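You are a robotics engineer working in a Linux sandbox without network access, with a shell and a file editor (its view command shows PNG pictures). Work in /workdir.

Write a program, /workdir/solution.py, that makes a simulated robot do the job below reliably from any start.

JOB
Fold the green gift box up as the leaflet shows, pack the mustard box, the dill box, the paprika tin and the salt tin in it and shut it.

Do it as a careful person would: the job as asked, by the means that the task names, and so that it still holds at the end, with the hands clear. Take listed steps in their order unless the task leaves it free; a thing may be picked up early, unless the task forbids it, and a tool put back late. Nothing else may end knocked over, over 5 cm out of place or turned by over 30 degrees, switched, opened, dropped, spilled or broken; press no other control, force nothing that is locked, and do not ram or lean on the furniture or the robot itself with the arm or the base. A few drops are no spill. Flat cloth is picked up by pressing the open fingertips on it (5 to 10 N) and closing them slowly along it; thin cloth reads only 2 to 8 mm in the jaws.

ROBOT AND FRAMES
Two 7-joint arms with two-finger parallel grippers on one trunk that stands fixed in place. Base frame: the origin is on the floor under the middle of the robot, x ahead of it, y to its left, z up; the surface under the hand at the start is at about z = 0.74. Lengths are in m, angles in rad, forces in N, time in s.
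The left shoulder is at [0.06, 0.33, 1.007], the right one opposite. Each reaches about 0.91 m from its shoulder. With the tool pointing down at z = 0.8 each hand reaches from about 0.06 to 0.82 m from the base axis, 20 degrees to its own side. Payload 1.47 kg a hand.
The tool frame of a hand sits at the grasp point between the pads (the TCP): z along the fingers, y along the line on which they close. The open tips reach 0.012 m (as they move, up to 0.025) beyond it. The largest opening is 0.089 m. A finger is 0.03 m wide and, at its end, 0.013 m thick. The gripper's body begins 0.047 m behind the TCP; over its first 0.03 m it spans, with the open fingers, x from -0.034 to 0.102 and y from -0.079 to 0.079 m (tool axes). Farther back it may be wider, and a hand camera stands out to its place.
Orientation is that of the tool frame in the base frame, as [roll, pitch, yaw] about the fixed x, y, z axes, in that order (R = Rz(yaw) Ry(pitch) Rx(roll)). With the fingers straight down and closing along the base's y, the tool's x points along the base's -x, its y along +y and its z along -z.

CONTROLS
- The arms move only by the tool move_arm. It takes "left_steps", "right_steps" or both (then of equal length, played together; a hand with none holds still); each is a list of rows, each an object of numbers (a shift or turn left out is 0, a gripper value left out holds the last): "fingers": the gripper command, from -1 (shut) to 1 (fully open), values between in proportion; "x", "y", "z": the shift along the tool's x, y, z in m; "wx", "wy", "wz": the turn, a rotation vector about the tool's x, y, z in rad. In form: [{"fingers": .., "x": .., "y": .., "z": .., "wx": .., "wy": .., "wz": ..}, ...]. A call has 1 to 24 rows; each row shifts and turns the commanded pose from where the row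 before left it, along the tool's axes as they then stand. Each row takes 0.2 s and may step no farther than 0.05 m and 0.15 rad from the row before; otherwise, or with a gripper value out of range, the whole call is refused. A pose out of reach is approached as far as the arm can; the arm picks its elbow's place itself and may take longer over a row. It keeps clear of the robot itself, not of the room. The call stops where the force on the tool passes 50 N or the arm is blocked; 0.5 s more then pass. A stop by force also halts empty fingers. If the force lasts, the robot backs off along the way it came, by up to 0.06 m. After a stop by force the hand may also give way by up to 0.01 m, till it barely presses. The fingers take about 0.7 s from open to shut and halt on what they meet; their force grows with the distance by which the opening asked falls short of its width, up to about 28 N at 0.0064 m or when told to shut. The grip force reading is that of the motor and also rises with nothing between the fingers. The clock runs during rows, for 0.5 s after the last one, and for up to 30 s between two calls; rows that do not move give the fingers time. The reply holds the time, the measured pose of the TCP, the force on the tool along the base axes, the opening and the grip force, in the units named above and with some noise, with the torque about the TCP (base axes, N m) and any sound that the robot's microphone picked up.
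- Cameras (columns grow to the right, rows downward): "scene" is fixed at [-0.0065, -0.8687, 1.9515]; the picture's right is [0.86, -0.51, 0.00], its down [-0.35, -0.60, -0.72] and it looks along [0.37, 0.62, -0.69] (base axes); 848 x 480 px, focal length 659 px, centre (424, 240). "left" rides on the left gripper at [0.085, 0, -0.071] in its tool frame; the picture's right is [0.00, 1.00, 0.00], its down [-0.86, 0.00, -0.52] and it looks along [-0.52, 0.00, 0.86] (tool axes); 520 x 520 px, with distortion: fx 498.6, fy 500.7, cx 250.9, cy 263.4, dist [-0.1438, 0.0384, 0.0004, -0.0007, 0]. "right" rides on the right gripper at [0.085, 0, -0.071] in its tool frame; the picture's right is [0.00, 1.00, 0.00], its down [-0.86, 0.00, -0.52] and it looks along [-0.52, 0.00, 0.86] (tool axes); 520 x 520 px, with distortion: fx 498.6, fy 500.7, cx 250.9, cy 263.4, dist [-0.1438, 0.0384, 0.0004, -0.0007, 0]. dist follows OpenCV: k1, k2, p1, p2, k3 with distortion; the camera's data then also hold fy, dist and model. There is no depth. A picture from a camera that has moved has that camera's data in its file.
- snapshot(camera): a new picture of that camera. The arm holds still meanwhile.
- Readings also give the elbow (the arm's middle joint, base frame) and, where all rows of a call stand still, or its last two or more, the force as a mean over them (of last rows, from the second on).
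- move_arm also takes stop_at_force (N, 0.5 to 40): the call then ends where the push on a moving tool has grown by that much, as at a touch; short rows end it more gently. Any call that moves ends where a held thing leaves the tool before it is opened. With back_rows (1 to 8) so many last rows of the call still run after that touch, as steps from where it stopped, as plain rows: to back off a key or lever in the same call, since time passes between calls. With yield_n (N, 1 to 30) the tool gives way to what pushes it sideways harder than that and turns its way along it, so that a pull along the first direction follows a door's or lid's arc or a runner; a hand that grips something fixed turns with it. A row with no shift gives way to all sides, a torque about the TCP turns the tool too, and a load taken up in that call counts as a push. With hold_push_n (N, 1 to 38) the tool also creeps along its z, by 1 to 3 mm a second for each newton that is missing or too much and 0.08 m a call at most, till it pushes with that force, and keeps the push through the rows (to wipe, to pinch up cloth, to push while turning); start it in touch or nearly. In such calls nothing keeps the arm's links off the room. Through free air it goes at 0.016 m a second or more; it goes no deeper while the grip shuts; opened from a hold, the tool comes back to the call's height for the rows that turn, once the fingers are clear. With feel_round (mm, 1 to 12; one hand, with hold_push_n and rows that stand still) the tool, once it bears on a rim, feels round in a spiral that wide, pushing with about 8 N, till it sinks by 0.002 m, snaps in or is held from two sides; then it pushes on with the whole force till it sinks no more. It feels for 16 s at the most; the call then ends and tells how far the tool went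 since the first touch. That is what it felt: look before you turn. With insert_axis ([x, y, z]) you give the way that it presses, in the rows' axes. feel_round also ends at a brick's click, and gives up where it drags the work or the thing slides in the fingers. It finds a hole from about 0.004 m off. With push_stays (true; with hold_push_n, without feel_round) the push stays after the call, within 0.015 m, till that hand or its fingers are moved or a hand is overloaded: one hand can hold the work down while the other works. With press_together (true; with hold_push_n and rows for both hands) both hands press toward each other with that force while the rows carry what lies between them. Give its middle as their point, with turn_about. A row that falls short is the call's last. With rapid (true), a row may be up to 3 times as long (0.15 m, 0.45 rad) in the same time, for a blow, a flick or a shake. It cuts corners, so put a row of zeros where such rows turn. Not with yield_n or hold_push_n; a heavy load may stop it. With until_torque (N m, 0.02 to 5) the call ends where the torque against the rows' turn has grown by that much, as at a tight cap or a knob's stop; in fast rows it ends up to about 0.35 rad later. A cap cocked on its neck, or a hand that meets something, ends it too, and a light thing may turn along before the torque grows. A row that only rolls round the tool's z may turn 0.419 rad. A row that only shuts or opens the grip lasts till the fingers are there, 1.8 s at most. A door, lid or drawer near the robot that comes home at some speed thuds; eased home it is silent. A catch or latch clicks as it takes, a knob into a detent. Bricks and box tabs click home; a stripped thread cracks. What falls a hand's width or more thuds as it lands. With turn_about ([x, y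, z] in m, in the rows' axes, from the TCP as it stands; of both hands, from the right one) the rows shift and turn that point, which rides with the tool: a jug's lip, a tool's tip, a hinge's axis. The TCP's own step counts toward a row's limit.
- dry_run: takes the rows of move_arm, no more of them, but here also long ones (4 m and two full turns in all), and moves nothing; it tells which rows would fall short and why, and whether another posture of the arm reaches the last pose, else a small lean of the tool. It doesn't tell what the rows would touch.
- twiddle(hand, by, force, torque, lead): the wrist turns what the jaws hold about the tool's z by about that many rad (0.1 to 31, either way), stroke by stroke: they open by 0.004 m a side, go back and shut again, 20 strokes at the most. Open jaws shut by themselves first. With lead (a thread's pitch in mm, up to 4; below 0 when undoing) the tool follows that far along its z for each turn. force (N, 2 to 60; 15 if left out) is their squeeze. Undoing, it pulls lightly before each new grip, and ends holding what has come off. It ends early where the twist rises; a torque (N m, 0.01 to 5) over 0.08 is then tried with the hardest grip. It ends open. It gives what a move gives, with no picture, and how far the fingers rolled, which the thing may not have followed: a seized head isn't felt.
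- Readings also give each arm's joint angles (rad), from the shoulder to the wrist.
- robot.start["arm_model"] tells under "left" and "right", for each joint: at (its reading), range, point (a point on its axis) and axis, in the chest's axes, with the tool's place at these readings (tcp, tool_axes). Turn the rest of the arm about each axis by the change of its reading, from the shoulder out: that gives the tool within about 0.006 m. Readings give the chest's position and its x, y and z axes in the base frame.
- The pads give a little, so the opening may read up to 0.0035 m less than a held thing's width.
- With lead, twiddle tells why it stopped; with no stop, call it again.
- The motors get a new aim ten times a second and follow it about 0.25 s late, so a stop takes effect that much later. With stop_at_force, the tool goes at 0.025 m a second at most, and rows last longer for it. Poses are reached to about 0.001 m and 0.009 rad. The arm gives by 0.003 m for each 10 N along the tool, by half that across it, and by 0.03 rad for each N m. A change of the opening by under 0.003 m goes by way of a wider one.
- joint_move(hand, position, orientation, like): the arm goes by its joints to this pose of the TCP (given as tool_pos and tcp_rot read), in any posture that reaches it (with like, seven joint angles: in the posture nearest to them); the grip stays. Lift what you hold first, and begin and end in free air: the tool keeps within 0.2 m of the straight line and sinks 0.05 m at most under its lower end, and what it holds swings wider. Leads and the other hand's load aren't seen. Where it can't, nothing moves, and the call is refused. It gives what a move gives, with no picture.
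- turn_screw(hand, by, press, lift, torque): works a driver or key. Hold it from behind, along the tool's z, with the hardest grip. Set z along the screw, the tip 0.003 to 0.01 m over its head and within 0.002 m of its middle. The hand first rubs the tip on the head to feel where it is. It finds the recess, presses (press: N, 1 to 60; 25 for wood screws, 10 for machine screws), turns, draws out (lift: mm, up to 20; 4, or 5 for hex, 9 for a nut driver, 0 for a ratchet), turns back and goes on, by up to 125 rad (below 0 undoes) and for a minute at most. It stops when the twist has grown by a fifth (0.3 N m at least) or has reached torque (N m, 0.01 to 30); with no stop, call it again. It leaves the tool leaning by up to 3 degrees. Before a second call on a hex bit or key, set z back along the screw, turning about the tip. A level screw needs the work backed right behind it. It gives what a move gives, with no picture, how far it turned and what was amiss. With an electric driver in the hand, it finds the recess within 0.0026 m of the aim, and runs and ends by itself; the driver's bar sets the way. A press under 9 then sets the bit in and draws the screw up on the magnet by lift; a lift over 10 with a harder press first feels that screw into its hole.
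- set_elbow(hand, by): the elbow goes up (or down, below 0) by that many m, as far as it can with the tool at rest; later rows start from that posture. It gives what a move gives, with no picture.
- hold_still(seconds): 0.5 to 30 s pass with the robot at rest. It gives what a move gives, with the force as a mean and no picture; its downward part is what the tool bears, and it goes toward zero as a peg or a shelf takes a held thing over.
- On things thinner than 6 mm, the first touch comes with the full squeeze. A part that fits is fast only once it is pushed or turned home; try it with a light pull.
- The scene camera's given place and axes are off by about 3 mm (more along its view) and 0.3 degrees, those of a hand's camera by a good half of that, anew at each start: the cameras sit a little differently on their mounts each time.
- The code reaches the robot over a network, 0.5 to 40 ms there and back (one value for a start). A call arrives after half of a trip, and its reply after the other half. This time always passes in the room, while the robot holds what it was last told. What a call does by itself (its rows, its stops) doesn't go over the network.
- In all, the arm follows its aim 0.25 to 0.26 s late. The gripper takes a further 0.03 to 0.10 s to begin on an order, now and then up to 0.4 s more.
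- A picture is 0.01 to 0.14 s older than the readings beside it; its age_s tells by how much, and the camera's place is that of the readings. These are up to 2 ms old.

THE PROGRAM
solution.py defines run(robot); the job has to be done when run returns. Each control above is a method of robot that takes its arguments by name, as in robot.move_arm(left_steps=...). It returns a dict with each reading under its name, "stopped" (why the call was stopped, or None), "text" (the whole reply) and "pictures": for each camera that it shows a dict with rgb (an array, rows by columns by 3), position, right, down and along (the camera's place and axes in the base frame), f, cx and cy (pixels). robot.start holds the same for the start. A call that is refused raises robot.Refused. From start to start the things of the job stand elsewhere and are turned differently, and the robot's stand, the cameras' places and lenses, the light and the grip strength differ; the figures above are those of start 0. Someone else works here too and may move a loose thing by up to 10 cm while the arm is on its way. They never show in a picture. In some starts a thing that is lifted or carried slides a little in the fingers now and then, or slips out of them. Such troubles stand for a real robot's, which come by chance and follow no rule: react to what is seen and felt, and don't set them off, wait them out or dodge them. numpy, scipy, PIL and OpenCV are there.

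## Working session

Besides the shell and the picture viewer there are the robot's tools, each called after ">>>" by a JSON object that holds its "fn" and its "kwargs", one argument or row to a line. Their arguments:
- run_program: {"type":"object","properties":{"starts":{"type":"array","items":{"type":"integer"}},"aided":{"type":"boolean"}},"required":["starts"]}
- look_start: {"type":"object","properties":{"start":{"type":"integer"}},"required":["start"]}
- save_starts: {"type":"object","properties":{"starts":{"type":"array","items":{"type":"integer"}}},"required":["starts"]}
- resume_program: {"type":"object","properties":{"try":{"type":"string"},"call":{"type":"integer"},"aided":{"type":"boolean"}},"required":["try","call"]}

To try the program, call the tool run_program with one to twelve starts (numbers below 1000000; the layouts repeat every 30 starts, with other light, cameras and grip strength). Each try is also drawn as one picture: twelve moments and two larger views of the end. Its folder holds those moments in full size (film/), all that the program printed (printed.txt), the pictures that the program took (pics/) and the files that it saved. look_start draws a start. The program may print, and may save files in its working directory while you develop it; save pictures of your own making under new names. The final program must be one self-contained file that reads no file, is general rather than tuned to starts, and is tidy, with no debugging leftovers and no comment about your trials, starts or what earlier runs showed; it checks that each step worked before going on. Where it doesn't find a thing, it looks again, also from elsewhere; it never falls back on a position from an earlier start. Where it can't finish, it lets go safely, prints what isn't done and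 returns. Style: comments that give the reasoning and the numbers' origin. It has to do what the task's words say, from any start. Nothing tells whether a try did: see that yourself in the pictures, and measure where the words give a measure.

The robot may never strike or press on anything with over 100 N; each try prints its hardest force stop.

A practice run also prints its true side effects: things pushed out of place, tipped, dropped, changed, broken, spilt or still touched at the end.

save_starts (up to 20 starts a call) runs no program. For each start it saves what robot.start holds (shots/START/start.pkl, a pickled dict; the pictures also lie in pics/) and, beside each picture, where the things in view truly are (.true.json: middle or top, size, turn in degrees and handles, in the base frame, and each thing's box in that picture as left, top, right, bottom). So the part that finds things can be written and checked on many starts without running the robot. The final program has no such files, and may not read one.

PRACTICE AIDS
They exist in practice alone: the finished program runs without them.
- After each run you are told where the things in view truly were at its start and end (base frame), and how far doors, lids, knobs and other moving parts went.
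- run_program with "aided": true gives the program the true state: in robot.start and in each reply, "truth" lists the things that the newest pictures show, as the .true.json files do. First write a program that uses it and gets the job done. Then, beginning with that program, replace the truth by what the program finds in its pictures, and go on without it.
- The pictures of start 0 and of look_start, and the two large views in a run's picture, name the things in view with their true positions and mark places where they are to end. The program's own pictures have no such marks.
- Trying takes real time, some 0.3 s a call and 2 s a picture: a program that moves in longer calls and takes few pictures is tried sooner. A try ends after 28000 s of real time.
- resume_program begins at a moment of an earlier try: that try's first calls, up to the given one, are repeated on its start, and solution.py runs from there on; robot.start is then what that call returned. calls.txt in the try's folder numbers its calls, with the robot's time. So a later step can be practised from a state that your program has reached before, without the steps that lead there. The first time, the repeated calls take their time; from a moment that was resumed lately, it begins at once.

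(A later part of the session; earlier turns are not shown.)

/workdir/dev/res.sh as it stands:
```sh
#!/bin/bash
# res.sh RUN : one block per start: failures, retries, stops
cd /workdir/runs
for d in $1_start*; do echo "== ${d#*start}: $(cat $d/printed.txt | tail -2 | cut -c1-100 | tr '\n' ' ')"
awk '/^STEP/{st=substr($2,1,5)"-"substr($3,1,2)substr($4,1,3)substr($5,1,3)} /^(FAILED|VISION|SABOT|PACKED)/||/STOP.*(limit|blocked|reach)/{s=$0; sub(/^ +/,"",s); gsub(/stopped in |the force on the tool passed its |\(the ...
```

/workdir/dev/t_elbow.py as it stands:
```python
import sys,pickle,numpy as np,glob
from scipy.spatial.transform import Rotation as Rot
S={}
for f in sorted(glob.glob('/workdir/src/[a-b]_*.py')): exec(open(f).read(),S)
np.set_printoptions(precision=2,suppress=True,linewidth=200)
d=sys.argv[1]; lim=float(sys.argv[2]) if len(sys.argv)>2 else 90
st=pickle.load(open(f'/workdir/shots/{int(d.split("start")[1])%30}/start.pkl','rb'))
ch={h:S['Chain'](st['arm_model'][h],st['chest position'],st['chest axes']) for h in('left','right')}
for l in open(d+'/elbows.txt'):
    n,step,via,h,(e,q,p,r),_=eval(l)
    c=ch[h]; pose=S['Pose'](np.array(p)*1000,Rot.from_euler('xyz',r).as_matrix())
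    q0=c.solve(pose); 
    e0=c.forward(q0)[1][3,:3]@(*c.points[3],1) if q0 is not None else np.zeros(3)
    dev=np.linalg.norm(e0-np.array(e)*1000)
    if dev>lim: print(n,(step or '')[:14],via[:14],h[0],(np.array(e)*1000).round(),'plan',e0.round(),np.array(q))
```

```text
truly, at the start (base frame, m): green gift box middle [0.548, 0.232, 0.741], turned -103.0 degrees; mustard box middle [0.609, -0.131, 0.753], turned 27.0 degrees; green gift box inside top [0.552, 0.231, 0.743], turned -103.0 degrees; dill box middle [0.75, -0.152, 0.753], turned 27.0 degrees; paprika tin middle [0.719, -0.082, 0.753], turned 18.0 degrees; salt tin middle [0.64, -0.201, 0.753], turned 18.0 degrees; green gift box right front ear middle [0.436, 0.135, 0.741], turned to -0.0 degrees (shut 90.0, open 0.0); green gift box front wall middle [0.463, 0.252, 0.741], turned to 0.0 degrees (shut 90.0, open 0.0); green gift box right inner wall middle [0.502, 0.041, 0.741], turned to 0.0 degrees (shut 90.0, open 0.0); green gift box right outer wall middle [0.518, 0.106, 0.741], turned to -0.0 degrees (shut 90.0, open 0.0); green gift box right wall top middle [0.51, 0.073, 0.741], turned to 0.0 degrees (shut 90.0, open 0.0); seasoning tray middle [0.68, -0.142, 0.746], turned 24.0 degrees; green gift box left front ear middle [0.492, 0.368, 0.741], turned to -0.0 degrees (shut 90.0, open 0.0); green gift box right back ear middle [0.603, 0.095, 0.741], turned to 0.0 degrees (shut 90.0, open 0.0); green gift box back wall middle [0.632, 0.211, 0.741], turned to -0.0 degrees (shut 90.0, open 0.0); green gift box left outer wall middle [0.578, 0.357, 0.741], turned to -0.0 degrees (shut 90.0, open 0.0)
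truly, at the end (base frame, m): green gift box middle [0.528, 0.139, 0.741], turned -91.0 degrees; green gift box left wall top middle [0.528, 0.234, 0.803], turned to 83.4 degrees (shut 90.0, open 0.0); green gift box left outer wall middle [0.528, 0.237, 0.772], turned to 89.6 degrees (shut 90.0, open 0.0); green gift box left inner wall middle [0.528, 0.23, 0.773], turned to 95.8 degrees (shut 90.0, open 0.0); green gift box left lid wing middle [0.528, 0.221, 0.779], turned to 103.0 degrees (shut 90.0, open 0.0); green gift box lid middle [0.528, 0.139, 0.801], turned to 90.0 degrees (shut 90.0, open 0.0); green gift box tuck flap middle [0.474, 0.139, 0.773], turned to 89.6 degrees (shut 90.0, open 0.0); green gift box front wall middle [0.471, 0.139, 0.772], turned to 89.1 degrees (shut 90.0, open 0.0)
truly, parts that move: green gift box right front ear turns from 90 (shut) to 0 (open) degrees: -0 at the start, -47.9 to 155 on the way, 89.5 at the end; green gift box front wall turns from 90 (shut) to 0 (open) degrees: 0 at the start, 0 to 151.5 on the way, 89.1 at the end; green gift box right inner wall turns from 90 (shut) to 0 (open) degrees: 0 at the start, 0 to 112 on the way, 100 at the end; green gift box right outer wall turns from 90 (shut) to 0 (open) degrees: -0 at the start, -0 to 90.4 on the way, 89.6 at the end; green gift box right wall top turns from 90 (shut) to 0 (open) degrees: 0 at the start, 0 to 79.6 on the way, 79.3 at the end; green gift box left front ear turns from 90 (shut) to 0 (open) degrees: -0 at the start, -47.9 to 152.2 on the way, 89.5 at the end; green gift box right back ear turns from 90 (shut) to 0 (open) degrees: 0 at the start, -78.8 to 152.3 on the way, 89.5 at the end; green gift box back wall turns from 90 (shut) to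 0 (open) degrees: -0 at the start, -0 to 162.5 on the way, 91.3 at the end
The box is folded, packed and shut.

start 136: the program ran to its end; ended at 764 s after 422 calls; force stops 0; side effects: none; picture: runs/051_start136/film.png
truly, at the start (base frame, m): green gift box middle [0.526, 0.138, 0.741], turned 35.0 degrees; mustard box middle [0.627, -0.094, 0.753], turned -41.0 degrees; green gift box inside top [0.524, 0.141, 0.743], turned 35.0 degrees; dill box middle [0.66, -0.232, 0.753], turned -41.0 degrees; paprika tin middle [0.713, -0.178, 0.753], turned -50.0 degrees; salt tin middle [0.574, -0.148, 0.753], turned -50.0 degrees; seasoning tray middle [0.643, -0.163, 0.746], turned -44.0 degrees; green gift box back wall middle [0.476, 0.209, 0.741], turned to -0.0 degrees (shut 90.0, open 0.0); green gift box left back ear middle [0.379, 0.138, 0.741], turned to 0.0 degrees (shut 90.0, open 0.0); green gift box left lid wing middle [0.337, 0.216, 0.741], turned to -0.0 degrees (shut 90.0, open 0.0); green gift box lid middle [0.426, 0.279, 0.741], turned to -0.0 degrees (shut 90.0, open 0.0); green gift box left outer wall middle [0.421, 0.063, 0.741], turned to -0.0 degrees (shut 90.0, open 0.0); green gift box left front ear middle [0.478, -0.001, 0.741], turned to -0.0 degrees (shut 90.0, open 0.0); green gift box left wall top middle [0.393, 0.044, 0.741], turned to -0.0 degrees (shut 90.0, open 0.0); green gift box tuck flap middle [0.379, 0.345, 0.741], turned to 0.0 degrees (shut 90.0, open 0.0); green gift box left inner wall middle [0.366, 0.024, 0.741], turned to -0.0 degrees (shut 90.0, open 0.0)
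truly, at the end (base frame, m): green gift box middle [0.484, 0.137, 0.741], turned -92.0 degrees; green gift box left wall top middle [0.487, 0.232, 0.803], turned to 82.9 degrees (shut 90.0, open 0.0); green gift box left outer wall middle [0.487, 0.236, 0.772], turned to 89.6 degrees (shut 90.0, open 0.0); green gift box left inner wall middle [0.487, 0.228, 0.773], turned to 96.4 degrees (shut 90.0, open 0.0); green gift box left lid wing middle [0.487, 0.219, 0.779], turned to 103.1 degrees (shut 90.0, open 0.0); red napkin middle [0.566, -0.646, 0.762]; green gift box lid middle [0.484, 0.137, 0.801], turned to 90.2 degrees (shut 90.0, open 0.0); green gift box tuck flap middle [0.43, 0.139, 0.773], turned to 89.4 degrees (shut 90.0, open 0.0); green gift box front wall middle [0.427, 0.139, 0.772], turned to 89.1 degrees (shut 90.0, open 0.0); green gift box back wall middle [0.54, 0.135, 0.772], turned to 91.3 degrees (shut 90.0, open 0.0)
truly, parts that move: green gift box back wall turns from 90 (shut) to 0 (open) degrees: -0 at the start, -0 to 161.9 on the way, 91.3 at the end; green gift box left back ear turns from 90 (shut) to 0 (open) degrees: 0 at the start, -76.9 to 154.7 on the way, 89.5 at the end; green gift box left lid wing turns from 90 (shut) to 0 (open) degrees: -0 at the start, -0 to 172 on the way, 103.1 at the end; green gift box lid turns from 90 (shut) to 0 (open) degrees: -0 at the start, -72.6 to 90.2 on the way, 90.2 at the end; green gift box left outer wall turns from 90 (shut) to 0 (open) degrees: -0 at the start, -1.7 to 90.4 on the way, 89.6 at the end; green gift box left front ear turns from 90 (shut) to 0 (open) degrees: -0 at the start, -41.8 to 153.3 on the way, 89.5 at the end; green gift box left wall top turns from 90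 (shut) to 0 (open) degrees: -0 at the start, -0.1 to 98.9 on the way, 82.9 at the end; green gift box tuck flap turns from 90 (shut) to 0 (open) degrees: 0 at the start, -4.3 to 109.5 on the way, 89.4 at the end
The box is folded, packed and shut.

start 137: the program ran to its end; ended at 719 s after 399 calls; force stops 0; side effects: none; picture: runs/051_start137/film.png
truly, at the start (base frame, m): green gift box middle [0.551, 0.143, 0.741], turned -107.0 degrees; mustard box middle [0.567, -0.27, 0.753], turned -16.0 degrees; green gift box inside top [0.554, 0.142, 0.743], turned -107.0 degrees; dill box middle [0.657, -0.38, 0.753], turned -16.0 degrees; paprika tin middle [0.681, -0.308, 0.753], turned -25.0 degrees; salt tin middle [0.543, -0.342, 0.753], turned -25.0 degrees; green gift box right front ear middle [0.434, 0.054, 0.741], turned to -0.0 degrees (shut 90.0, open 0.0); green gift box right outer wall middle [0.513, 0.02, 0.741], turned to -0.0 degrees (shut 90.0, open 0.0); green gift box front wall middle [0.468, 0.169, 0.741], turned to 0.0 degrees (shut 90.0, open 0.0); green gift box right wall top middle [0.503, -0.013, 0.741], turned to 0.0 degrees (shut 90.0, open 0.0); green gift box right inner wall middle [0.493, -0.044, 0.741], turned to 0.0 degrees (shut 90.0, open 0.0); green gift box right back ear middle [0.597, 0.003, 0.741], turned to 0.0 degrees (shut 90.0, open 0.0); green gift box back wall middle [0.634, 0.118, 0.741], turned to -0.0 degrees (shut 90.0, open 0.0); green gift box left front ear middle [0.504, 0.283, 0.741], turned to -0.0 degrees (shut 90.0, open 0.0); green gift box left outer wall middle [0.588, 0.267, 0.741], turned to -0.0 degrees (shut 90.0, open 0.0); green gift box right lid wing middle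 [0.684, -0.012, 0.741], turned to 0.0 degrees (shut 90.0, open 0.0)
truly, at the end (base frame, m): green gift box middle [0.524, 0.142, 0.741], turned -91.0 degrees; green gift box left wall top middle [0.526, 0.237, 0.803], turned to 85.1 degrees (shut 90.0, open 0.0); green gift box left front ear middle [0.493, 0.237, 0.772], turned to 89.5 degrees (shut 90.0, open 0.0); green gift box left outer wall middle [0.526, 0.24, 0.772], turned to 89.6 degrees (shut 90.0, open 0.0); green gift box left inner wall middle [0.526, 0.233, 0.773], turned to 94.2 degrees (shut 90.0, open 0.0); green gift box left lid wing middle [0.526, 0.224, 0.778], turned to 103.0 degrees (shut 90.0, open 0.0); seasoning tray middle [0.612, -0.325, 0.746], turned -19.0 degrees; green gift box lid middle [0.524, 0.142, 0.8], turned to 91.1 degrees (shut 90.0, open 0.0); green gift box front wall middle [0.466, 0.143, 0.772], turned to 86.9 degrees (shut 90.0, open 0.0); green gift box tuck flap middle [0.47, 0.143, 0.771], turned to 88.4 degrees (shut 90.0, open 0.0); red napkin middle [0.616, -0.696, 0.762]; green gift box back wall middle [0.579, 0.14, 0.772], turned to 91.3 degrees (shut 90.0, open 0.0)
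truly, parts that move: green gift box right front ear turns from 90 (shut) to 0 (open) degrees: -0 at the start, -43.5 to 154.1 on the way, 89.5 at the end; green gift box right outer wall turns from 90 (shut) to 0 (open) degrees: -0 at the start, -0 to 90.4 on the way, 89.6 at the end; green gift box front wall turns from 90 (shut) to 0 (open) degrees: 0 at the start, 0 to 150.7 on the way, 86.9 at the end; green gift box right wall top turns from 90 (shut) to 0 (open) degrees: 0 at the start, 0 to 99.2 on the way, 86 at the end; green gift box right inner wall turns from 90 (shut) to 0 (open) degrees: 0 at the start, 0 to 108.9 on the way, 93.3 at the end; green gift box right back ear turns from 90 (shut) to 0 (open) degrees: 0 at the start, -78.4 to 151.8 on the way, 89.5 at the end; green gift box back wall turns from 90 (shut) to 0 (open) degrees: -0 at the start, -0 to 162.4 on the way, 91.3 at the end; green gift box left front ear turns from 90 (shut) to 0 (open) degrees: -0 at the start, -43.5 to 155.5 on the way, 89.5 at the end
The box is folded, packed and shut.

start 138: the program ran to its end; ended at 734 s after 398 calls; force stops 0; side effects: none; picture: runs/051_start138/film.png
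truly, at the start (base frame, m): green gift box middle [0.587, 0.082, 0.741], turned -92.0 degrees; mustard box middle [0.62, -0.382, 0.753], turned 16.0 degrees; green gift box inside top [0.591, 0.082, 0.743], turned -92.0 degrees; dill box middle [0.754, -0.429, 0.753], turned 16.0 degrees; paprika tin middle [0.737, -0.355, 0.753], turned 7.0 degrees; salt tin middle [0.637, -0.456, 0.753], turned 7.0 degrees; green gift box right front ear middle [0.498, -0.035, 0.741], turned to -0.0 degrees (shut 90.0, open 0.0); green gift box front wall middle [0.5, 0.085, 0.741], turned to -0.0 degrees (shut 90.0, open 0.0); green gift box right outer wall middle [0.583, -0.046, 0.741], turned to -0.0 degrees (shut 90.0, open 0.0); green gift box right wall top middle [0.582, -0.08, 0.741], turned to 0.0 degrees (shut 90.0, open 0.0); green gift box right inner wall middle [0.581, -0.114, 0.741], turned to 0.0 degrees (shut 90.0, open 0.0); green gift box left front ear middle [0.505, 0.205, 0.741], turned to -0.0 degrees (shut 90.0, open 0.0); green gift box right back ear middle [0.669, -0.04, 0.741], turned to 0.0 degrees (shut 90.0, open 0.0); seasoning tray middle [0.687, -0.405, 0.746], turned 13.0 degrees; green gift box back wall middle [0.674, 0.08, 0.741], turned to -0.0 degrees (shut 90.0, open 0.0); green gift box left outer wall middle [0.591, 0.211, 0.741], turned to -0.0 degrees (shut 90.0, open 0.0)
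truly, at the end (base frame, m): green gift box middle [0.583, 0.125, 0.741], turned -97.0 degrees; green gift box left wall top middle [0.594, 0.219, 0.803], turned to 82.5 degrees (shut 90.0, open 0.0); green gift box left outer wall middle [0.595, 0.223, 0.772], turned to 89.6 degrees (shut 90.0, open 0.0); green gift box left inner wall middle [0.594, 0.215, 0.773], turned to 96.7 degrees (shut 90.0, open 0.0); green gift box left lid wing middle [0.593, 0.206, 0.779], turned to 103.0 degrees (shut 90.0, open 0.0); seasoning tray middle [0.687, -0.406, 0.746], turned 13.0 degrees; green gift box front wall middle [0.526, 0.132, 0.772], turned to 89.1 degrees (shut 90.0, open 0.0); green gift box tuck flap middle [0.529, 0.131, 0.773], turned to 89.4 degrees (shut 90.0, open 0.0); green gift box lid middle [0.583, 0.125, 0.801], turned to 90.2 degrees (shut 90.0, open 0.0)
truly, parts that move: green gift box right front ear turns from 90 (shut) to 0 (open) degrees: -0 at the start, -45.4 to 155.2 on the way, 89.5 at the end; green gift box front wall turns from 90 (shut) to 0 (open) degrees: -0 at the start, -0 to 151.2 on the way, 89.1 at the end; green gift box right outer wall turns from 90 (shut) to 0 (open) degrees: -0 at the start, -0 to 90.4 on the way, 89.6 at the end; green gift box right wall top turns from 90 (shut) to 0 (open) degrees: 0 at the start, -0.1 to 99.4 on the way, 83.2 at the end; green gift box right inner wall turns from 90 (shut) to 0 (open) degrees: 0 at the start, -0.1 to 109.4 on the way, 96.1 at the end; green gift box left front ear turns from 90 (shut) to 0 (open) degrees: -0 at the start, -45.4 to 155 on the way, 89.5 at the end; green gift box right back ear turns from 90 (shut) to 0 (open) degrees: 0 at the start, -78.7 to 151.7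 on the way, 89.5 at the end; green gift box back wall turns from 90 (shut) to 0 (open) degrees: -0 at the start, -0 to 162.5 on the way, 91.3 at the end
The box is folded, packed and shut.

start 139: the program ran to its end; ended at 758 s after 409 calls; force stops 0; side effects: none; picture: runs/051_start139/film.png
truly, at the start (base frame, m): green gift box middle [0.498, 0.256, 0.741], turned -104.0 degrees; mustard box middle [0.616, -0.198, 0.753], turned -45.0 degrees; green gift box inside top [0.502, 0.255, 0.743], turned -104.0 degrees; dill box middle [0.639, -0.338, 0.753], turned -45.0 degrees; paprika tin middle [0.696, -0.288, 0.753], turned -54.0 degrees; salt tin middle [0.559, -0.249, 0.753], turned -54.0 degrees; green gift box right outer wall middle [0.467, 0.131, 0.741], turned to -0.0 degrees (shut 90.0, open 0.0); green gift box right front ear middle [0.386, 0.161, 0.741], turned to -0.0 degrees (shut 90.0, open 0.0); green gift box right wall top middle [0.458, 0.098, 0.741], turned to 0.0 degrees (shut 90.0, open 0.0); green gift box right inner wall middle [0.45, 0.066, 0.741], turned to 0.0 degrees (shut 90.0, open 0.0); green gift box right back ear middle [0.552, 0.119, 0.741], turned to 0.0 degrees (shut 90.0, open 0.0); green gift box front wall middle [0.414, 0.277, 0.741], turned to 0.0 degrees (shut 90.0, open 0.0); red napkin middle [0.566, -0.696, 0.762]; green gift box back wall middle [0.583, 0.235, 0.741], turned to -0.0 degrees (shut 90.0, open 0.0); green gift box right lid wing middle [0.639, 0.108, 0.741], turned to 0.0 degrees (shut 90.0, open 0.0); green gift box lid middle [0.665, 0.214, 0.741], turned to -0.0 degrees (shut 90.0, open 0.0)
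truly, at the end (base frame, m): green gift box middle [0.488, 0.138, 0.741], turned -91.0 degrees; green gift box left wall top middle [0.489, 0.233, 0.803], turned to 84.6 degrees (shut 90.0, open 0.0); green gift box left outer wall middle [0.489, 0.237, 0.772], turned to 89.6 degrees (shut 90.0, open 0.0); green gift box left inner wall middle [0.489, 0.229, 0.773], turned to 94.7 degrees (shut 90.0, open 0.0); green gift box left lid wing middle [0.489, 0.22, 0.779], turned to 103.0 degrees (shut 90.0, open 0.0); green gift box lid middle [0.488, 0.138, 0.801], turned to 90.5 degrees (shut 90.0, open 0.0); green gift box front wall middle [0.431, 0.139, 0.772], turned to 89.1 degrees (shut 90.0, open 0.0); green gift box tuck flap middle [0.434, 0.139, 0.772], turned to 89.1 degrees (shut 90.0, open 0.0); red napkin middle [0.566, -0.696, 0.762]; seasoning tray middle [0.628, -0.268, 0.746], turned -48.0 degrees; green gift box back wall middle [0.543, 0.137, 0.772], turned to 91.3 degrees (shut 90.0, open 0.0)
truly, parts that move: green gift box right outer wall turns from 90 (shut) to 0 (open) degrees: -0 at the start, -0 to 90.4 on the way, 89.6 at the end; green gift box right front ear turns from 90 (shut) to 0 (open) degrees: -0 at the start, -45.4 to 153.6 on the way, 89.5 at the end; green gift box right wall top turns from 90 (shut) to 0 (open) degrees: 0 at the start, 0 to 99.3 on the way, 82.4 at the end; green gift box right inner wall turns from 90 (shut) to 0 (open) degrees: 0 at the start, 0 to 109.6 on the way, 96.9 at the end; green gift box right back ear turns from 90 (shut) to 0 (open) degrees: 0 at the start, -78.1 to 151 on the way, 89.5 at the end; green gift box front wall turns from 90 (shut) to 0 (open) degrees: 0 at the start, 0 to 151.1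 on the way, 89.1 at the end; green gift box back wall turns from 90 (shut) to 0 (open) degrees: -0 at the start, -0 to 162.3 on the way, 91.3 at the end; green gift box right lid wing turns from 90 (shut) to 0 (open) degrees: 0 at the start, -0.1 to 172 on the way, 103.2 at the end
The box is folded, packed and shut.

start 140: the program ran to its end; ended at 688 s after 385 calls; force stops 0; side effects: none; picture: runs/051_start140/film.png
truly, at the start (base frame, m): green gift box middle [0.603, 0.13, 0.741], turned -89.0 degrees; mustard box middle [0.643, -0.224, 0.753], turned -13.0 degrees; green gift box inside top [0.607, 0.13, 0.743], turned -89.0 degrees; dill box middle [0.738, -0.329, 0.753], turned -13.0 degrees; paprika tin middle [0.759, -0.256, 0.753], turned -22.0 degrees; salt tin middle [0.623, -0.297, 0.753], turned -22.0 degrees; green gift box front wall middle [0.516, 0.128, 0.741], turned to 0.0 degrees (shut 90.0, open 0.0); green gift box right front ear middle [0.519, 0.008, 0.741], turned to -0.0 degrees (shut 90.0, open 0.0); green gift box left front ear middle [0.515, 0.248, 0.741], turned to -0.0 degrees (shut 90.0, open 0.0); seasoning tray middle [0.691, -0.277, 0.746], turned -16.0 degrees; green gift box right outer wall middle [0.605, 0.001, 0.741], turned to -0.0 degrees (shut 90.0, open 0.0); green gift box right wall top middle [0.606, -0.033, 0.741], turned to 0.0 degrees (shut 90.0, open 0.0); green gift box right inner wall middle [0.606, -0.067, 0.741], turned to 0.0 degrees (shut 90.0, open 0.0); green gift box left outer wall middle [0.601, 0.259, 0.741], turned to -0.0 degrees (shut 90.0, open 0.0)
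truly, at the end (base frame, m): green gift box middle [0.525, 0.137, 0.741], turned -92.0 degrees; green gift box left wall top middle [0.528, 0.233, 0.803], turned to 84.2 degrees (shut 90.0, open 0.0); green gift box left front ear middle [0.495, 0.233, 0.772], turned to 89.5 degrees (shut 90.0, open 0.0); green gift box left outer wall middle [0.528, 0.236, 0.772], turned to 89.6 degrees (shut 90.0, open 0.0); green gift box left inner wall middle [0.528, 0.229, 0.773], turned to 95.1 degrees (shut 90.0, open 0.0); green gift box left lid wing middle [0.528, 0.219, 0.778], turned to 103.0 degrees (shut 90.0, open 0.0); green gift box front wall middle [0.467, 0.139, 0.772], turned to 86.6 degrees (shut 90.0, open 0.0); green gift box lid middle [0.526, 0.137, 0.8], turned to 91.1 degrees (shut 90.0, open 0.0); green gift box tuck flap middle [0.471, 0.139, 0.771], turned to 88.4 degrees (shut 90.0, open 0.0)
truly, parts that move: green gift box front wall turns from 90 (shut) to 0 (open) degrees: 0 at the start, 0 to 151.6 on the way, 86.6 at the end; green gift box right front ear turns from 90 (shut) to 0 (open) degrees: -0 at the start, -46.8 to 152.3 on the way, 89.5 at the end; green gift box left front ear turns from 90 (shut) to 0 (open) degrees: -0 at the start, -46.8 to 154.8 on the way, 89.5 at the end; green gift box right outer wall turns from 90 (shut) to 0 (open) degrees: -0 at the start, -0 to 90.4 on the way, 89.6 at the end; green gift box right wall top turns from 90 (shut) to 0 (open) degrees: 0 at the start, -0.1 to 88.6 on the way, 80.6 at the end; green gift box right inner wall turns from 90 (shut) to 0 (open) degrees: 0 at the start, -0.1 to 108.3 on the way, 98.7 at the end; green gift box left outer wall turns from 90 (shut) to 0 (open)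 degrees: -0 at the start, -1.8 to 90.4 on the way, 89.6 at the end; green gift box back wall turns from 90 (shut) to 0 (open) degrees: -0 at the start, -0 to 161.8 on the way, 91.3 at the end
The box is folded, packed and shut.

start 141: the program ran to its end; ended at 700 s after 383 calls; force stops 0; side effects: none; picture: runs/051_start141/film.png
truly, at the start (base frame, m): green gift box middle [0.582, 0.114, 0.741], turned -74.0 degrees; mustard box middle [0.679, -0.301, 0.753], turned -16.0 degrees; green gift box inside top [0.586, 0.115, 0.743], turned -74.0 degrees; dill box middle [0.768, -0.412, 0.753], turned -16.0 degrees; paprika tin middle [0.792, -0.34, 0.753], turned -25.0 degrees; salt tin middle [0.654, -0.373, 0.753], turned -25.0 degrees; green gift box front wall middle [0.498, 0.089, 0.741], turned to 0.0 degrees (shut 90.0, open 0.0); green gift box left front ear middle [0.466, 0.205, 0.741], turned to -0.0 degrees (shut 90.0, open 0.0); green gift box right front ear middle [0.533, -0.026, 0.741], turned to -0.0 degrees (shut 90.0, open 0.0); green gift box left outer wall middle [0.545, 0.237, 0.741], turned to -0.0 degrees (shut 90.0, open 0.0); green gift box left wall top middle [0.536, 0.27, 0.741], turned to 0.0 degrees (shut 90.0, open 0.0); green gift box right outer wall middle [0.618, -0.01, 0.741], turned to -0.0 degrees (shut 90.0, open 0.0); green gift box back wall middle [0.665, 0.138, 0.741], turned to -0.0 degrees (shut 90.0, open 0.0); green gift box left inner wall middle [0.526, 0.302, 0.741], turned to 0.0 degrees (shut 90.0, open 0.0); green gift box right wall top middle [0.628, -0.043, 0.741], turned to 0.0 degrees (shut 90.0, open 0.0); green gift box left back ear middle [0.63, 0.253, 0.741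], turned to 0.0 degrees (shut 90.0, open 0.0)
truly, at the end (base frame, m): green gift box middle [0.524, 0.139, 0.741], turned -92.0 degrees; green gift box left wall top middle [0.527, 0.235, 0.803], turned to 82.9 degrees (shut 90.0, open 0.0); green gift box left front ear middle [0.494, 0.235, 0.772], turned to 89.5 degrees (shut 90.0, open 0.0); green gift box left outer wall middle [0.527, 0.238, 0.772], turned to 89.6 degrees (shut 90.0, open 0.0); green gift box left inner wall middle [0.527, 0.231, 0.773], turned to 96.4 degrees (shut 90.0, open 0.0); green gift box left lid wing middle [0.527, 0.221, 0.778], turned to 103.1 degrees (shut 90.0, open 0.0); green gift box front wall middle [0.466, 0.141, 0.772], turned to 86.8 degrees (shut 90.0, open 0.0); green gift box lid middle [0.524, 0.139, 0.8], turned to 91.1 degrees (shut 90.0, open 0.0); green gift box tuck flap middle [0.47, 0.141, 0.771], turned to 88.5 degrees (shut 90.0, open 0.0)
truly, parts that move: green gift box front wall turns from 90 (shut) to 0 (open) degrees: 0 at the start, 0 to 148.9 on the way, 86.8 at the end; green gift box left front ear turns from 90 (shut) to 0 (open) degrees: -0 at the start, -36 to 152.3 on the way, 89.5 at the end; green gift box right front ear turns from 90 (shut) to 0 (open) degrees: -0 at the start, -36 to 151.7 on the way, 89.5 at the end; green gift box left outer wall turns from 90 (shut) to 0 (open) degrees: -0 at the start, -1.7 to 90.4 on the way, 89.6 at the end; green gift box left wall top turns from 90 (shut) to 0 (open) degrees: 0 at the start, -0.1 to 99.1 on the way, 82.9 at the end; green gift box right outer wall turns from 90 (shut) to 0 (open) degrees: -0 at the start, -0 to 90.4 on the way, 89.6 at the end; green gift box back wall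 turns from 90 (shut) to 0 (open) degrees: -0 at the start, -0 to 162.5 on the way, 91.3 at the end; green gift box left inner wall turns from 90 (shut) to 0 (open) degrees: 0 at the start, -0.1 to 110 on the way, 96.4 at the end
The box is folded, packed and shut.

start 142: the program ran to its end; ended at 713 s after 391 calls; force stops 0; side effects: none; picture: runs/051_start142/film.png
truly, at the start (base frame, m): green gift box middle [0.54, 0.17, 0.741], turned -72.0 degrees; mustard box middle [0.541, -0.169, 0.753], turned 20.0 degrees; green gift box inside top [0.544, 0.171, 0.743], turned -72.0 degrees; dill box middle [0.677, -0.208, 0.753], turned 20.0 degrees; paprika tin middle [0.656, -0.135, 0.753], turned 11.0 degrees; salt tin middle [0.562, -0.242, 0.753], turned 11.0 degrees; green gift box front wall middle [0.458, 0.143, 0.741], turned to 0.0 degrees (shut 90.0, open 0.0); green gift box right front ear middle [0.496, 0.03, 0.741], turned to -0.0 degrees (shut 90.0, open 0.0); seasoning tray middle [0.609, -0.189, 0.746], turned 17.0 degrees; green gift box left front ear middle [0.421, 0.257, 0.741], turned to -0.0 degrees (shut 90.0, open 0.0); green gift box right outer wall middle [0.58, 0.047, 0.741], turned to -0.0 degrees (shut 90.0, open 0.0); green gift box right wall top middle [0.591, 0.015, 0.741], turned to 0.0 degrees (shut 90.0, open 0.0); green gift box left outer wall middle [0.5, 0.293, 0.741], turned to -0.0 degrees (shut 90.0, open 0.0); green gift box right inner wall middle [0.601, -0.016, 0.741], turned to 0.0 degrees (shut 90.0, open 0.0); green gift box left wall top middle [0.489, 0.325, 0.741], turned to 0.0 degrees (shut 90.0, open 0.0); green gift box back wall middle [0.623, 0.197, 0.741], turned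 to -0.0 degrees (shut 90.0, open 0.0)
truly, at the end (base frame, m): green gift box middle [0.537, 0.138, 0.741], turned -91.0 degrees; green gift box left wall top middle [0.539, 0.233, 0.803], turned to 83.8 degrees (shut 90.0, open 0.0); green gift box left outer wall middle [0.539, 0.237, 0.772], turned to 89.6 degrees (shut 90.0, open 0.0); green gift box left inner wall middle [0.539, 0.229, 0.773], turned to 95.5 degrees (shut 90.0, open 0.0); green gift box left lid wing middle [0.539, 0.22, 0.778], turned to 103.1 degrees (shut 90.0, open 0.0); green gift box front wall middle [0.48, 0.139, 0.772], turned to 89.1 degrees (shut 90.0, open 0.0); green gift box lid middle [0.537, 0.138, 0.8], turned to 91.2 degrees (shut 90.0, open 0.0); green gift box tuck flap middle [0.483, 0.139, 0.771], turned to 88.4 degrees (shut 90.0, open 0.0)
truly, parts that move: green gift box front wall turns from 90 (shut) to 0 (open) degrees: 0 at the start, 0 to 151.5 on the way, 89.1 at the end; green gift box right front ear turns from 90 (shut) to 0 (open) degrees: -0 at the start, -46.5 to 155.2 on the way, 89.5 at the end; green gift box left front ear turns from 90 (shut) to 0 (open) degrees: -0 at the start, -46.5 to 154.8 on the way, 89.5 at the end; green gift box right outer wall turns from 90 (shut) to 0 (open) degrees: -0 at the start, -0 to 90.4 on the way, 89.6 at the end; green gift box right wall top turns from 90 (shut) to 0 (open) degrees: 0 at the start, -0.1 to 92.1 on the way, 80.8 at the end; green gift box left outer wall turns from 90 (shut) to 0 (open) degrees: -0 at the start, -0.6 to 90.4 on the way, 89.6 at the end; green gift box right inner wall turns from 90 (shut) to 0 (open) degrees: 0 at the start, -0.1 to 110.9 on the way, 98.4 at the end; green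 gift box left wall top turns from 90 (shut) to 0 (open) degrees: 0 at the start, 0 to 99.1 on the way, 83.8 at the end
The box is folded, packed and shut.

start 143: the program ran to its end; ended at 745 s after 417 calls; force stops 0; side effects: none; picture: runs/051_start143/film.png
truly, at the start (base frame, m): green gift box middle [0.554, 0.26, 0.741], turned -87.0 degrees; mustard box middle [0.66, -0.277, 0.753], turned 76.0 degrees; green gift box inside top [0.558, 0.26, 0.743], turned -87.0 degrees; dill box middle [0.768, -0.184, 0.753], turned 76.0 degrees; paprika tin middle [0.695, -0.162, 0.753], turned 67.0 degrees; salt tin middle [0.733, -0.299, 0.753], turned 67.0 degrees; green gift box right front ear middle [0.476, 0.135, 0.741], turned to -0.0 degrees (shut 90.0, open 0.0); green gift box front wall middle [0.467, 0.254, 0.741], turned to 0.0 degrees (shut 90.0, open 0.0); green gift box right outer wall middle [0.562, 0.131, 0.741], turned to -0.0 degrees (shut 90.0, open 0.0); green gift box right wall top middle [0.564, 0.097, 0.741], turned to 0.0 degrees (shut 90.0, open 0.0); green gift box right inner wall middle [0.566, 0.064, 0.741], turned to 0.0 degrees (shut 90.0, open 0.0); green gift box left front ear middle [0.461, 0.374, 0.741], turned to -0.0 degrees (shut 90.0, open 0.0); green gift box right back ear middle [0.647, 0.145, 0.741], turned to 0.0 degrees (shut 90.0, open 0.0); green gift box back wall middle [0.641, 0.265, 0.741], turned to -0.0 degrees (shut 90.0, open 0.0); red napkin middle [0.616, -0.646, 0.762]; green gift box left outer wall middle [0.546, 0.388, 0.741], turned to -0.0 degrees (shut 90.0, open 0.0)
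truly, at the end (base frame, m): green gift box middle [0.528, 0.145, 0.741], turned -92.0 degrees; green gift box left wall top middle [0.531, 0.24, 0.803], turned to 83.1 degrees (shut 90.0, open 0.0); green gift box left front ear middle [0.498, 0.241, 0.772], turned to 89.5 degrees (shut 90.0, open 0.0); green gift box left outer wall middle [0.531, 0.243, 0.772], turned to 89.6 degrees (shut 90.0, open 0.0); green gift box left inner wall middle [0.531, 0.236, 0.773], turned to 96.1 degrees (shut 90.0, open 0.0); green gift box left lid wing middle [0.531, 0.227, 0.779], turned to 103.1 degrees (shut 90.0, open 0.0); green gift box front wall middle [0.471, 0.146, 0.772], turned to 88.0 degrees (shut 90.0, open 0.0); green gift box lid middle [0.528, 0.145, 0.801], turned to 90.7 degrees (shut 90.0, open 0.0); green gift box tuck flap middle [0.474, 0.146, 0.772], turned to 88.9 degrees (shut 90.0, open 0.0); red napkin middle [0.616, -0.646, 0.762]; green gift box back wall middle [0.584, 0.143, 0.772], turned to 91.3 degrees (shut 90.0, open 0.0)
truly, parts that move: green gift box right front ear turns from 90 (shut) to 0 (open) degrees: -0 at the start, -40.3 to 154.2 on the way, 89.5 at the end; green gift box front wall turns from 90 (shut) to 0 (open) degrees: 0 at the start, 0 to 149.9 on the way, 88 at the end; green gift box right outer wall turns from 90 (shut) to 0 (open) degrees: -0 at the start, -0 to 90.4 on the way, 89.6 at the end; green gift box right wall top turns from 90 (shut) to 0 (open) degrees: 0 at the start, 0 to 99.1 on the way, 82 at the end; green gift box right inner wall turns from 90 (shut) to 0 (open) degrees: 0 at the start, 0 to 110.1 on the way, 97.2 at the end; green gift box left front ear turns from 90 (shut) to 0 (open)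 degrees: -0 at the start, -40.3 to 154.3 on the way, 89.5 at the end; green gift box right back ear turns from 90 (shut) to 0 (open) degrees: 0 at the start, -77.5 to 153.1 on the way, 89.5 at the end; green gift box back wall turns from 90 (shut) to 0 (open) degrees: -0 at the start, -0 to 162.1 on the way, 91.3 at the end
The box is folded, packed and shut.
```

```bash
cd /workdir; dev/res.sh 051 | cut -c1-150 | uniq; for s in 132 133 136 138 139 143; do python dev/t_elbow.py runs/051_start$s 150 | tail -2; done; python - <<'EOF'
import glob
for d in sorted(glob.glob('/workdir/runs/05[01]_*')):
    E=[eval(l) for l in open(d+'/elbows.txt')]
    m={}
    for e in E:
        for g,x in ((e[3],e[4]),('left' if e[3]=='right' else 'right',e[5])):
            if abs(x[0][1])>m.get(g,(0,))[0]: m[g]=(abs(x[0][1]),x[0][2],e[1] and e[1][:12])
    print(d[-3:],m,end='; ')
EOF
```

```text
== 132: The box is folded, packed and shut. 
   fold-intherig: STOP row 4 (left hand): limit at 50 N 
   pack-thmusbox: FAILED the mustard box is not in the fingers
   pack-thmusbox: PACKED mustard box False False 356,155,13,-138,0
   bend-thlidwin: VISION-ERR None {}
== 133: The box is folded, packed and shut. 
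   raise-thfrowal: STOP row 12 (right hand): the arm was blocked
   raise-thfrowal: FAILED the front wall's edge has slipped off the fingers
   raise-thfrowal: STOP row 12 (right hand): the arm was blocked
   raise-thfrowal: FAILED the front wall's edge has slipped off the fingers
   pack-thpaptin: FAILED the paprika tin is not in the fingers
   pack-thpaptin: PACKED paprika tin False False 376,43,13,91,0
== 134: The box is folded, packed and shut. 
== 135: The box is folded, packed and shut. 
== 136: The box is folded, packed and shut. 
   fold-intherig: VISION-ERR None {'lid': -39.8}
   fold-intherig: VISION-ERR None {('back ear', 1): 85.0}
== 137: The box is folded, packed and shut. 
   pack-thdilbox: PACKED dill box True True 34,-1,12,-179,0
   pack-thpaptin: PACKED paprika tin True True 33,-2,30,162,0
   pack-thsaltin: PACKED salt tin True True -32,-2,30,124,0
== 138: The box is folded, packed and shut. 
== 139: The box is folded, packed and shut. 
   pack-thpaptin: FAILED the paprika tin is not in the fingers
   pack-thpaptin: PACKED paprika tin False False 400,166,13,-54,0
== 140: The box is folded, packed and shut. 
   pack-thdilbox: PACKED dill box True True 36,-1,12,-180,0
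   pack-thpaptin: PACKED paprika tin True True 35,-3,30,145,0
   pack-thsaltin: PACKED salt tin True True -32,-4,30,141,0
== 141: The box is folded, packed and shut. 
   pack-thsaltin: PACKED salt tin True True -34,-2,30,140,0
== 142: The box is folded, packed and shut. 
== 143: The box is folded, packed and shut. 
   raise-thfrowal: FAILED the front wall's edge has slipped off the fingers
   pack-thpaptin: FAILED the paprika tin is not in the fingers
   pack-thpaptin: PACKED paprika tin False False 358,194,13,59,0
243 lift the right move<act r [ 307. -322. 1169.] plan [ 208. -201. 1231.] [-0.15  0.9   1.07  1.98  0.74  0.1  -1.83]
244 lift the right move<act r [ 270. -418. 1200.] plan [ 195. -262. 1263.] [-0.61  0.8   1.2   2.26  0.79  0.23 -2.01]
209 lift the right move<act r [ 299. -396. 1170.] plan [ 198. -235. 1253.] [-0.46  0.93  1.21  2.2   0.57  0.06 -1.78]
210 lift the right swing<travel r [ 220. -552. 1124.] plan [  85. -319. 1304.] [-1.14  1.17  1.67  2.42 -0.66  0.46 -0.69]
185 lift the right move<act r [ 315. -292. 1156.] plan [ 214. -183. 1215.] [-0.03  0.94  1.02  1.87  0.66  0.1  -1.73]
186 lift the right move<act r [ 290. -397. 1186.] plan [ 203. -245. 1254.] [-0.49  0.85  1.17  2.17  0.72  0.18 -1.92]
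120 {'right': (0.4257, 1.2731, 'bend the lid'), 'left': (0.4758, 1.2139, 'lift the bac')}; 121 {'right': (0.4245, 1.2697, 'shut the lid'), 'left': (0.4697, 1.2136, 'lift the bac')}; 122 {'right': (0.3992, 1.2165, 'lift the rig'), 'left': (0.5001, 1.1767, 'lift the lef')}; 123 {'right': (0.4034, 1.1766, 'lift the rig'), 'left': (0.5217, 1.1195, 'fold in the ')}; 124 {'right': (0.4062, 1.176, 'lift the rig'), 'left': (0.5143, 1.1191, 'fold in the ')}; 125 {'right': (0.404, 1.1973, 'lift the rig'), 'left': (0.4848, 1.1904, 'lift the bac')}; 126 {'right': (0.3787, 1.2955, 'bend the lid'), 'left': (0.4911, 1.1883, 'lift the bac')}; 127 {'right': (0.4075, 1.1942, 'lift the rig'), 'left': (0.5179, 1.1678, 'lift the lef')}; 128 {'right': (0.3945, 1.1814, 'lift the rig'), 'left': (0.4837, 1.189, 'lift the lef')}; 129 {'right': (0.3913, 1.2021, 'lift the rig'), 'left': (0.4904, 1.1871, 'lift the bac')}; 130 {'right': (0.3909, 1.1858, 'lift the rig'), 'left': (0.5188, 1.1485, 'lift the lef')}; 131 {'right': (0.3941, 1.296, 'bend the lid'), 'left': (0.469, 1.236, 'bend the lid')}; 132 {'right': (0.4194, 1.275, 'bend the lid'), 'left': (0.4712, 1.2113, 'lift the bac')}; 133 {'right': (0.4225, 1.2716, 'shut the lid'), 'left': (0.5128, 1.1869, 'lift the lef')}; 134 {'right': (0.3889, 1.1774, 'lift the rig'), 'left': (0.4941, 1.1806, 'lift the lef')}; 135 {'right': (0.4025, 1.2151, 'lift the rig'), 'left': (0.5076, 1.177, 'lift the lef')}; 136 {'right': (0.5515, 1.1241, 'lift the rig'), 'left': (0.5378, 1.1539, 'lift the lef')}; 137 {'right': (0.4068, 1.1982, 'lift the rig'), 'left': (0.4905, 1.1858, 'lift the bac')}; 138 {'right': (0.414, 1.2242, 'lift the rig'), 'left': (0.4993, 1.1556, 'lift the bac')}; 139 {'right': (0.4193, 1.2751, 'bend the lid'), 'left': (0.5313, 1.1682, 'lift the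 lef')}; 140 {'right': (0.401, 1.2087, 'lift the rig'), 'left': (0.4873, 1.1869, 'lift the bac')}; 141 {'right': (0.3928, 1.212, 'lift the rig'), 'left': (0.4832, 1.1894, 'lift the bac')}; 142 {'right': (0.3975, 1.2162, 'lift the rig'), 'left': (0.5061, 1.1734, 'lift the lef')}; 143 {'right': (0.3956, 1.2056, 'lift the rig'), 'left': (0.4859, 1.188, 'lift the bac')}; 
```

```bash
cd /workdir; ls; wc -l src/*.py; diff -r src dev/src_051 && echo same; cat src/a_geometry.py
```

```text
dev
pics
runs
shots
solution.py
src
start0
   183 src/a_geometry.py
   348 src/b_arms.py
   313 src/c_vision.py
   189 src/d_scene.py
   858 src/e_steps.py
   104 src/f_job.py
     2 src/y_fixed.py
   137 src/z_dev.py
  2134 total
same
import contextlib
import functools
import itertools
import math
import re
from collections import namedtuple

import cv2
import numpy as np
from scipy.spatial.transform import Rotation

# ---------------------------------------------------------------------------
# Geometry. Lengths are in mm and angles in degrees; only the class Arms talks
# to the robot in m and rad.
# ---------------------------------------------------------------------------

U, V, UP = np.eye(3)
OTHER = {"left": "right", "right": "left"}
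TABLE = 740.0       # height of the table's top

# A pose of the TCP, and the opening that goes with it (None: as it is).
Pose = namedtuple("Pose", "p R opening", defaults=[None])


class Failed(Exception):
    """A step could not be done."""


class NoWay(Failed):
    """A hand cannot get to where it is wanted."""


def sin(a):
    return math.sin(math.radians(a))


def cos(a):
    return math.cos(math.radians(a))


def wrap(a):
    return (a + 180) % 360 - 180


def vec(*v):
    return np.array(v, float)


def unit(v):
    return np.asarray(v, float) / np.linalg.norm(v)


def turn(axis, angle):
    return cv2.Rodrigues(unit(axis) * math.radians(angle))[0]


def turn_between(R0, R1):
    """The rotation vector (rad, in the axes of R0) that leads from R0 to R1."""
    return cv2.Rodrigues(R0.T @ R1)[0].ravel()


def between_poses(a, b, share):
    return Pose(a.p + share * (b.p - a.p), a.R @ cv2.Rodrigues(share * turn_between(a.R, b.R))[0])


def axes(z, x):
    """Tool axes with the fingers along z and the camera as near to x as can be."""
    z = unit(z)
    x = unit(np.asarray(x, float) - z * np.dot(x, z))
    return np.column_stack([x, np.cross(z, x), z])


def leaning(towards, angle):
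    """The fingers' direction when the wrist leans from upright towards a level direction."""
    return -unit([towards[0], towards[1], 0]) * sin(angle) - UP * cos(angle)


def tip_length(opening):
    """How far the tips stand beyond the TCP. They ride on 55 mm links: 12 mm open, 24.5 mm shut."""
    return math.sqrt(55 ** 2 - (opening / 2 - 9) ** 2) - 29.76


def shifted(pose, by):
    return pose._replace(p=pose.p + by)


def swung(pose, spot, axis, angle):
    """The pose turned about a spot that is given in its own axes."""
    arm, R = pose.R @ spot, turn(axis, angle)
    return pose._replace(p=pose.p + arm - R @ arm, R=R @ pose.R)


def backed(pose, by):
    """The pose drawn back along its own fingers."""
    return shifted(pose, -by * pose.R[:, 2])


# ---------------------------------------------------------------------------
# The blank, measured in rectified pictures. Box axes: u to the right, v towards
# the lid, w up, from the middle of the floor's underside.
# ---------------------------------------------------------------------------

CARD = 3.0                          # thickness; the creases lie half way up
HALF_U, HALF_V = 98.0, 56.5         # creases round the floor
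WALL = 61.0                         # height of front and back wall
EAR_U = 95.0                        # creases of the ears
SIDE, STRIP, INNER = 61.5, 6.8, 59.2    # outer wall, wall top, inner wall
LID, TUCK = 110.0, 54.5
WING_U = 87.5                       # creases of the lid's wings
FLAP_U = HALF_U + SIDE + STRIP + INNER      # end of a flat side flap
TUCK_V = HALF_V + WALL + LID + TUCK         # end of the flat tuck flap

# A panel hangs on its parent by a crease; `out` is the way it points while flat.
Panel = namedtuple("Panel", "parent crease out outline")


def blank_panels():
    def mirrored(half):
        return half + [(-u, v) for u, v in reversed(half)]

    top_v, lid_v = HALF_V + WALL, HALF_V + WALL + LID
    notch = [(11 * cos(a), 11 * sin(a) - top_v) for a in (0, 30, 60, 80)]
    panels = {
        "floor": Panel(None, None, None, mirrored([(HALF_U, -HALF_V), (HALF_U, HALF_V)])),
        "front": Panel("floor", (0, -HALF_V), (0, -1), mirrored([(EAR_U, -HALF_V), (EAR_U, -top_v)] + notch)),
        "back": Panel("floor", (0, HALF_V), (0, 1), mirrored([(EAR_U, HALF_V), (EAR_U, top_v)])),
        "lid": Panel("back", (0, top_v), (0, 1), mirrored([(WING_U, top_v), (WING_U, lid_v)])),
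        "tuck": Panel("lid", (0, lid_v), (0, 1),
                      mirrored([(82.5, lid_v), (82.5, 262), (80, 272), (72.5, 279.5), (62.5, TUCK_V)])),
    }
    ear = [(EAR_U, 59.5), (143.5, 59.5), (147.5, 63.5), (147.5, 100), (123, 114.5), (EAR_U, 114.5)]
    wing = [(WING_U, 119), (103, 124.5), (121, 139.5), (139, 166), (139, 202), (WING_U, 220)]
    for s in (-1, 1):
        for wall, f in (("front", -1), ("back", 1)):
            panels[wall + " ear", s] = Panel(wall, (s * EAR_U, 0), (s, 0), [(s * u, f * v) for u, v in ear])
        panels["wing", s] = Panel("lid", (s * WING_U, 0), (s, 0), [(s * u, v) for u, v in wing])
        parent, u = "floor", HALF_U
        for name, width, near, far in (("outer", SIDE, 57.5, 57.5), ("strip", STRIP, 53.5, 53.5), ("inner", INNER, 53.5, 50.5)):
            outline = [(s * u, -near), (s * (u + width), -far), (s * (u + width), far), (s * u, near)]
            panels[name, s] = Panel(parent, (s * u, 0), (s, 0), outline)
            parent, u = (name, s), u + width
    return panels


PANELS = blank_panels()


class Box:
    """Where the box lies and how far each crease is folded (0 is flat, inwards counts up)."""

    def __init__(self, x, y, yaw, folds=None):
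        self.x, self.y, self.yaw = x, y, yaw
        self.folds = dict(folds or {})
        self.origin = vec(x, y, TABLE)
        self.R = turn(UP, yaw)

    def at(self, x, y, yaw):
        return Box(x, y, yaw, self.folds)

    def folded(self, folds):
        return Box(self.x, self.y, self.yaw, {**self.folds, **folds})

    def to_base(self, points):
        return np.asarray(points, float) @ self.R.T + self.origin

    def from_base(self, points):
        return (np.asarray(points, float) - self.origin) @ self.R

    def frames(self):
        """For each panel (R, t), which take its points on the flat blank to the base frame."""
        frames = {"floor": (self.R, self.origin)}
        for name, panel in PANELS.items():
            if panel.parent:
                R, t = frames[panel.parent]
                crease = vec(*panel.crease, CARD / 2)
                fold = turn((panel.out[1], -panel.out[0], 0), self.folds.get(name, 0.0))
                frames[name] = (R @ fold, t + R @ (crease - fold @ crease))
        return frames

    def pose(self, point, z, x, opening, spot=(0, 0)):
        """The pose that puts a spot of the fingertips (tool x, y) on a point; all in box axes."""
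        R = self.R @ axes(z, x)
        return Pose(self.to_base(point) - R @ vec(*spot, tip_length(opening)), R, opening)
```

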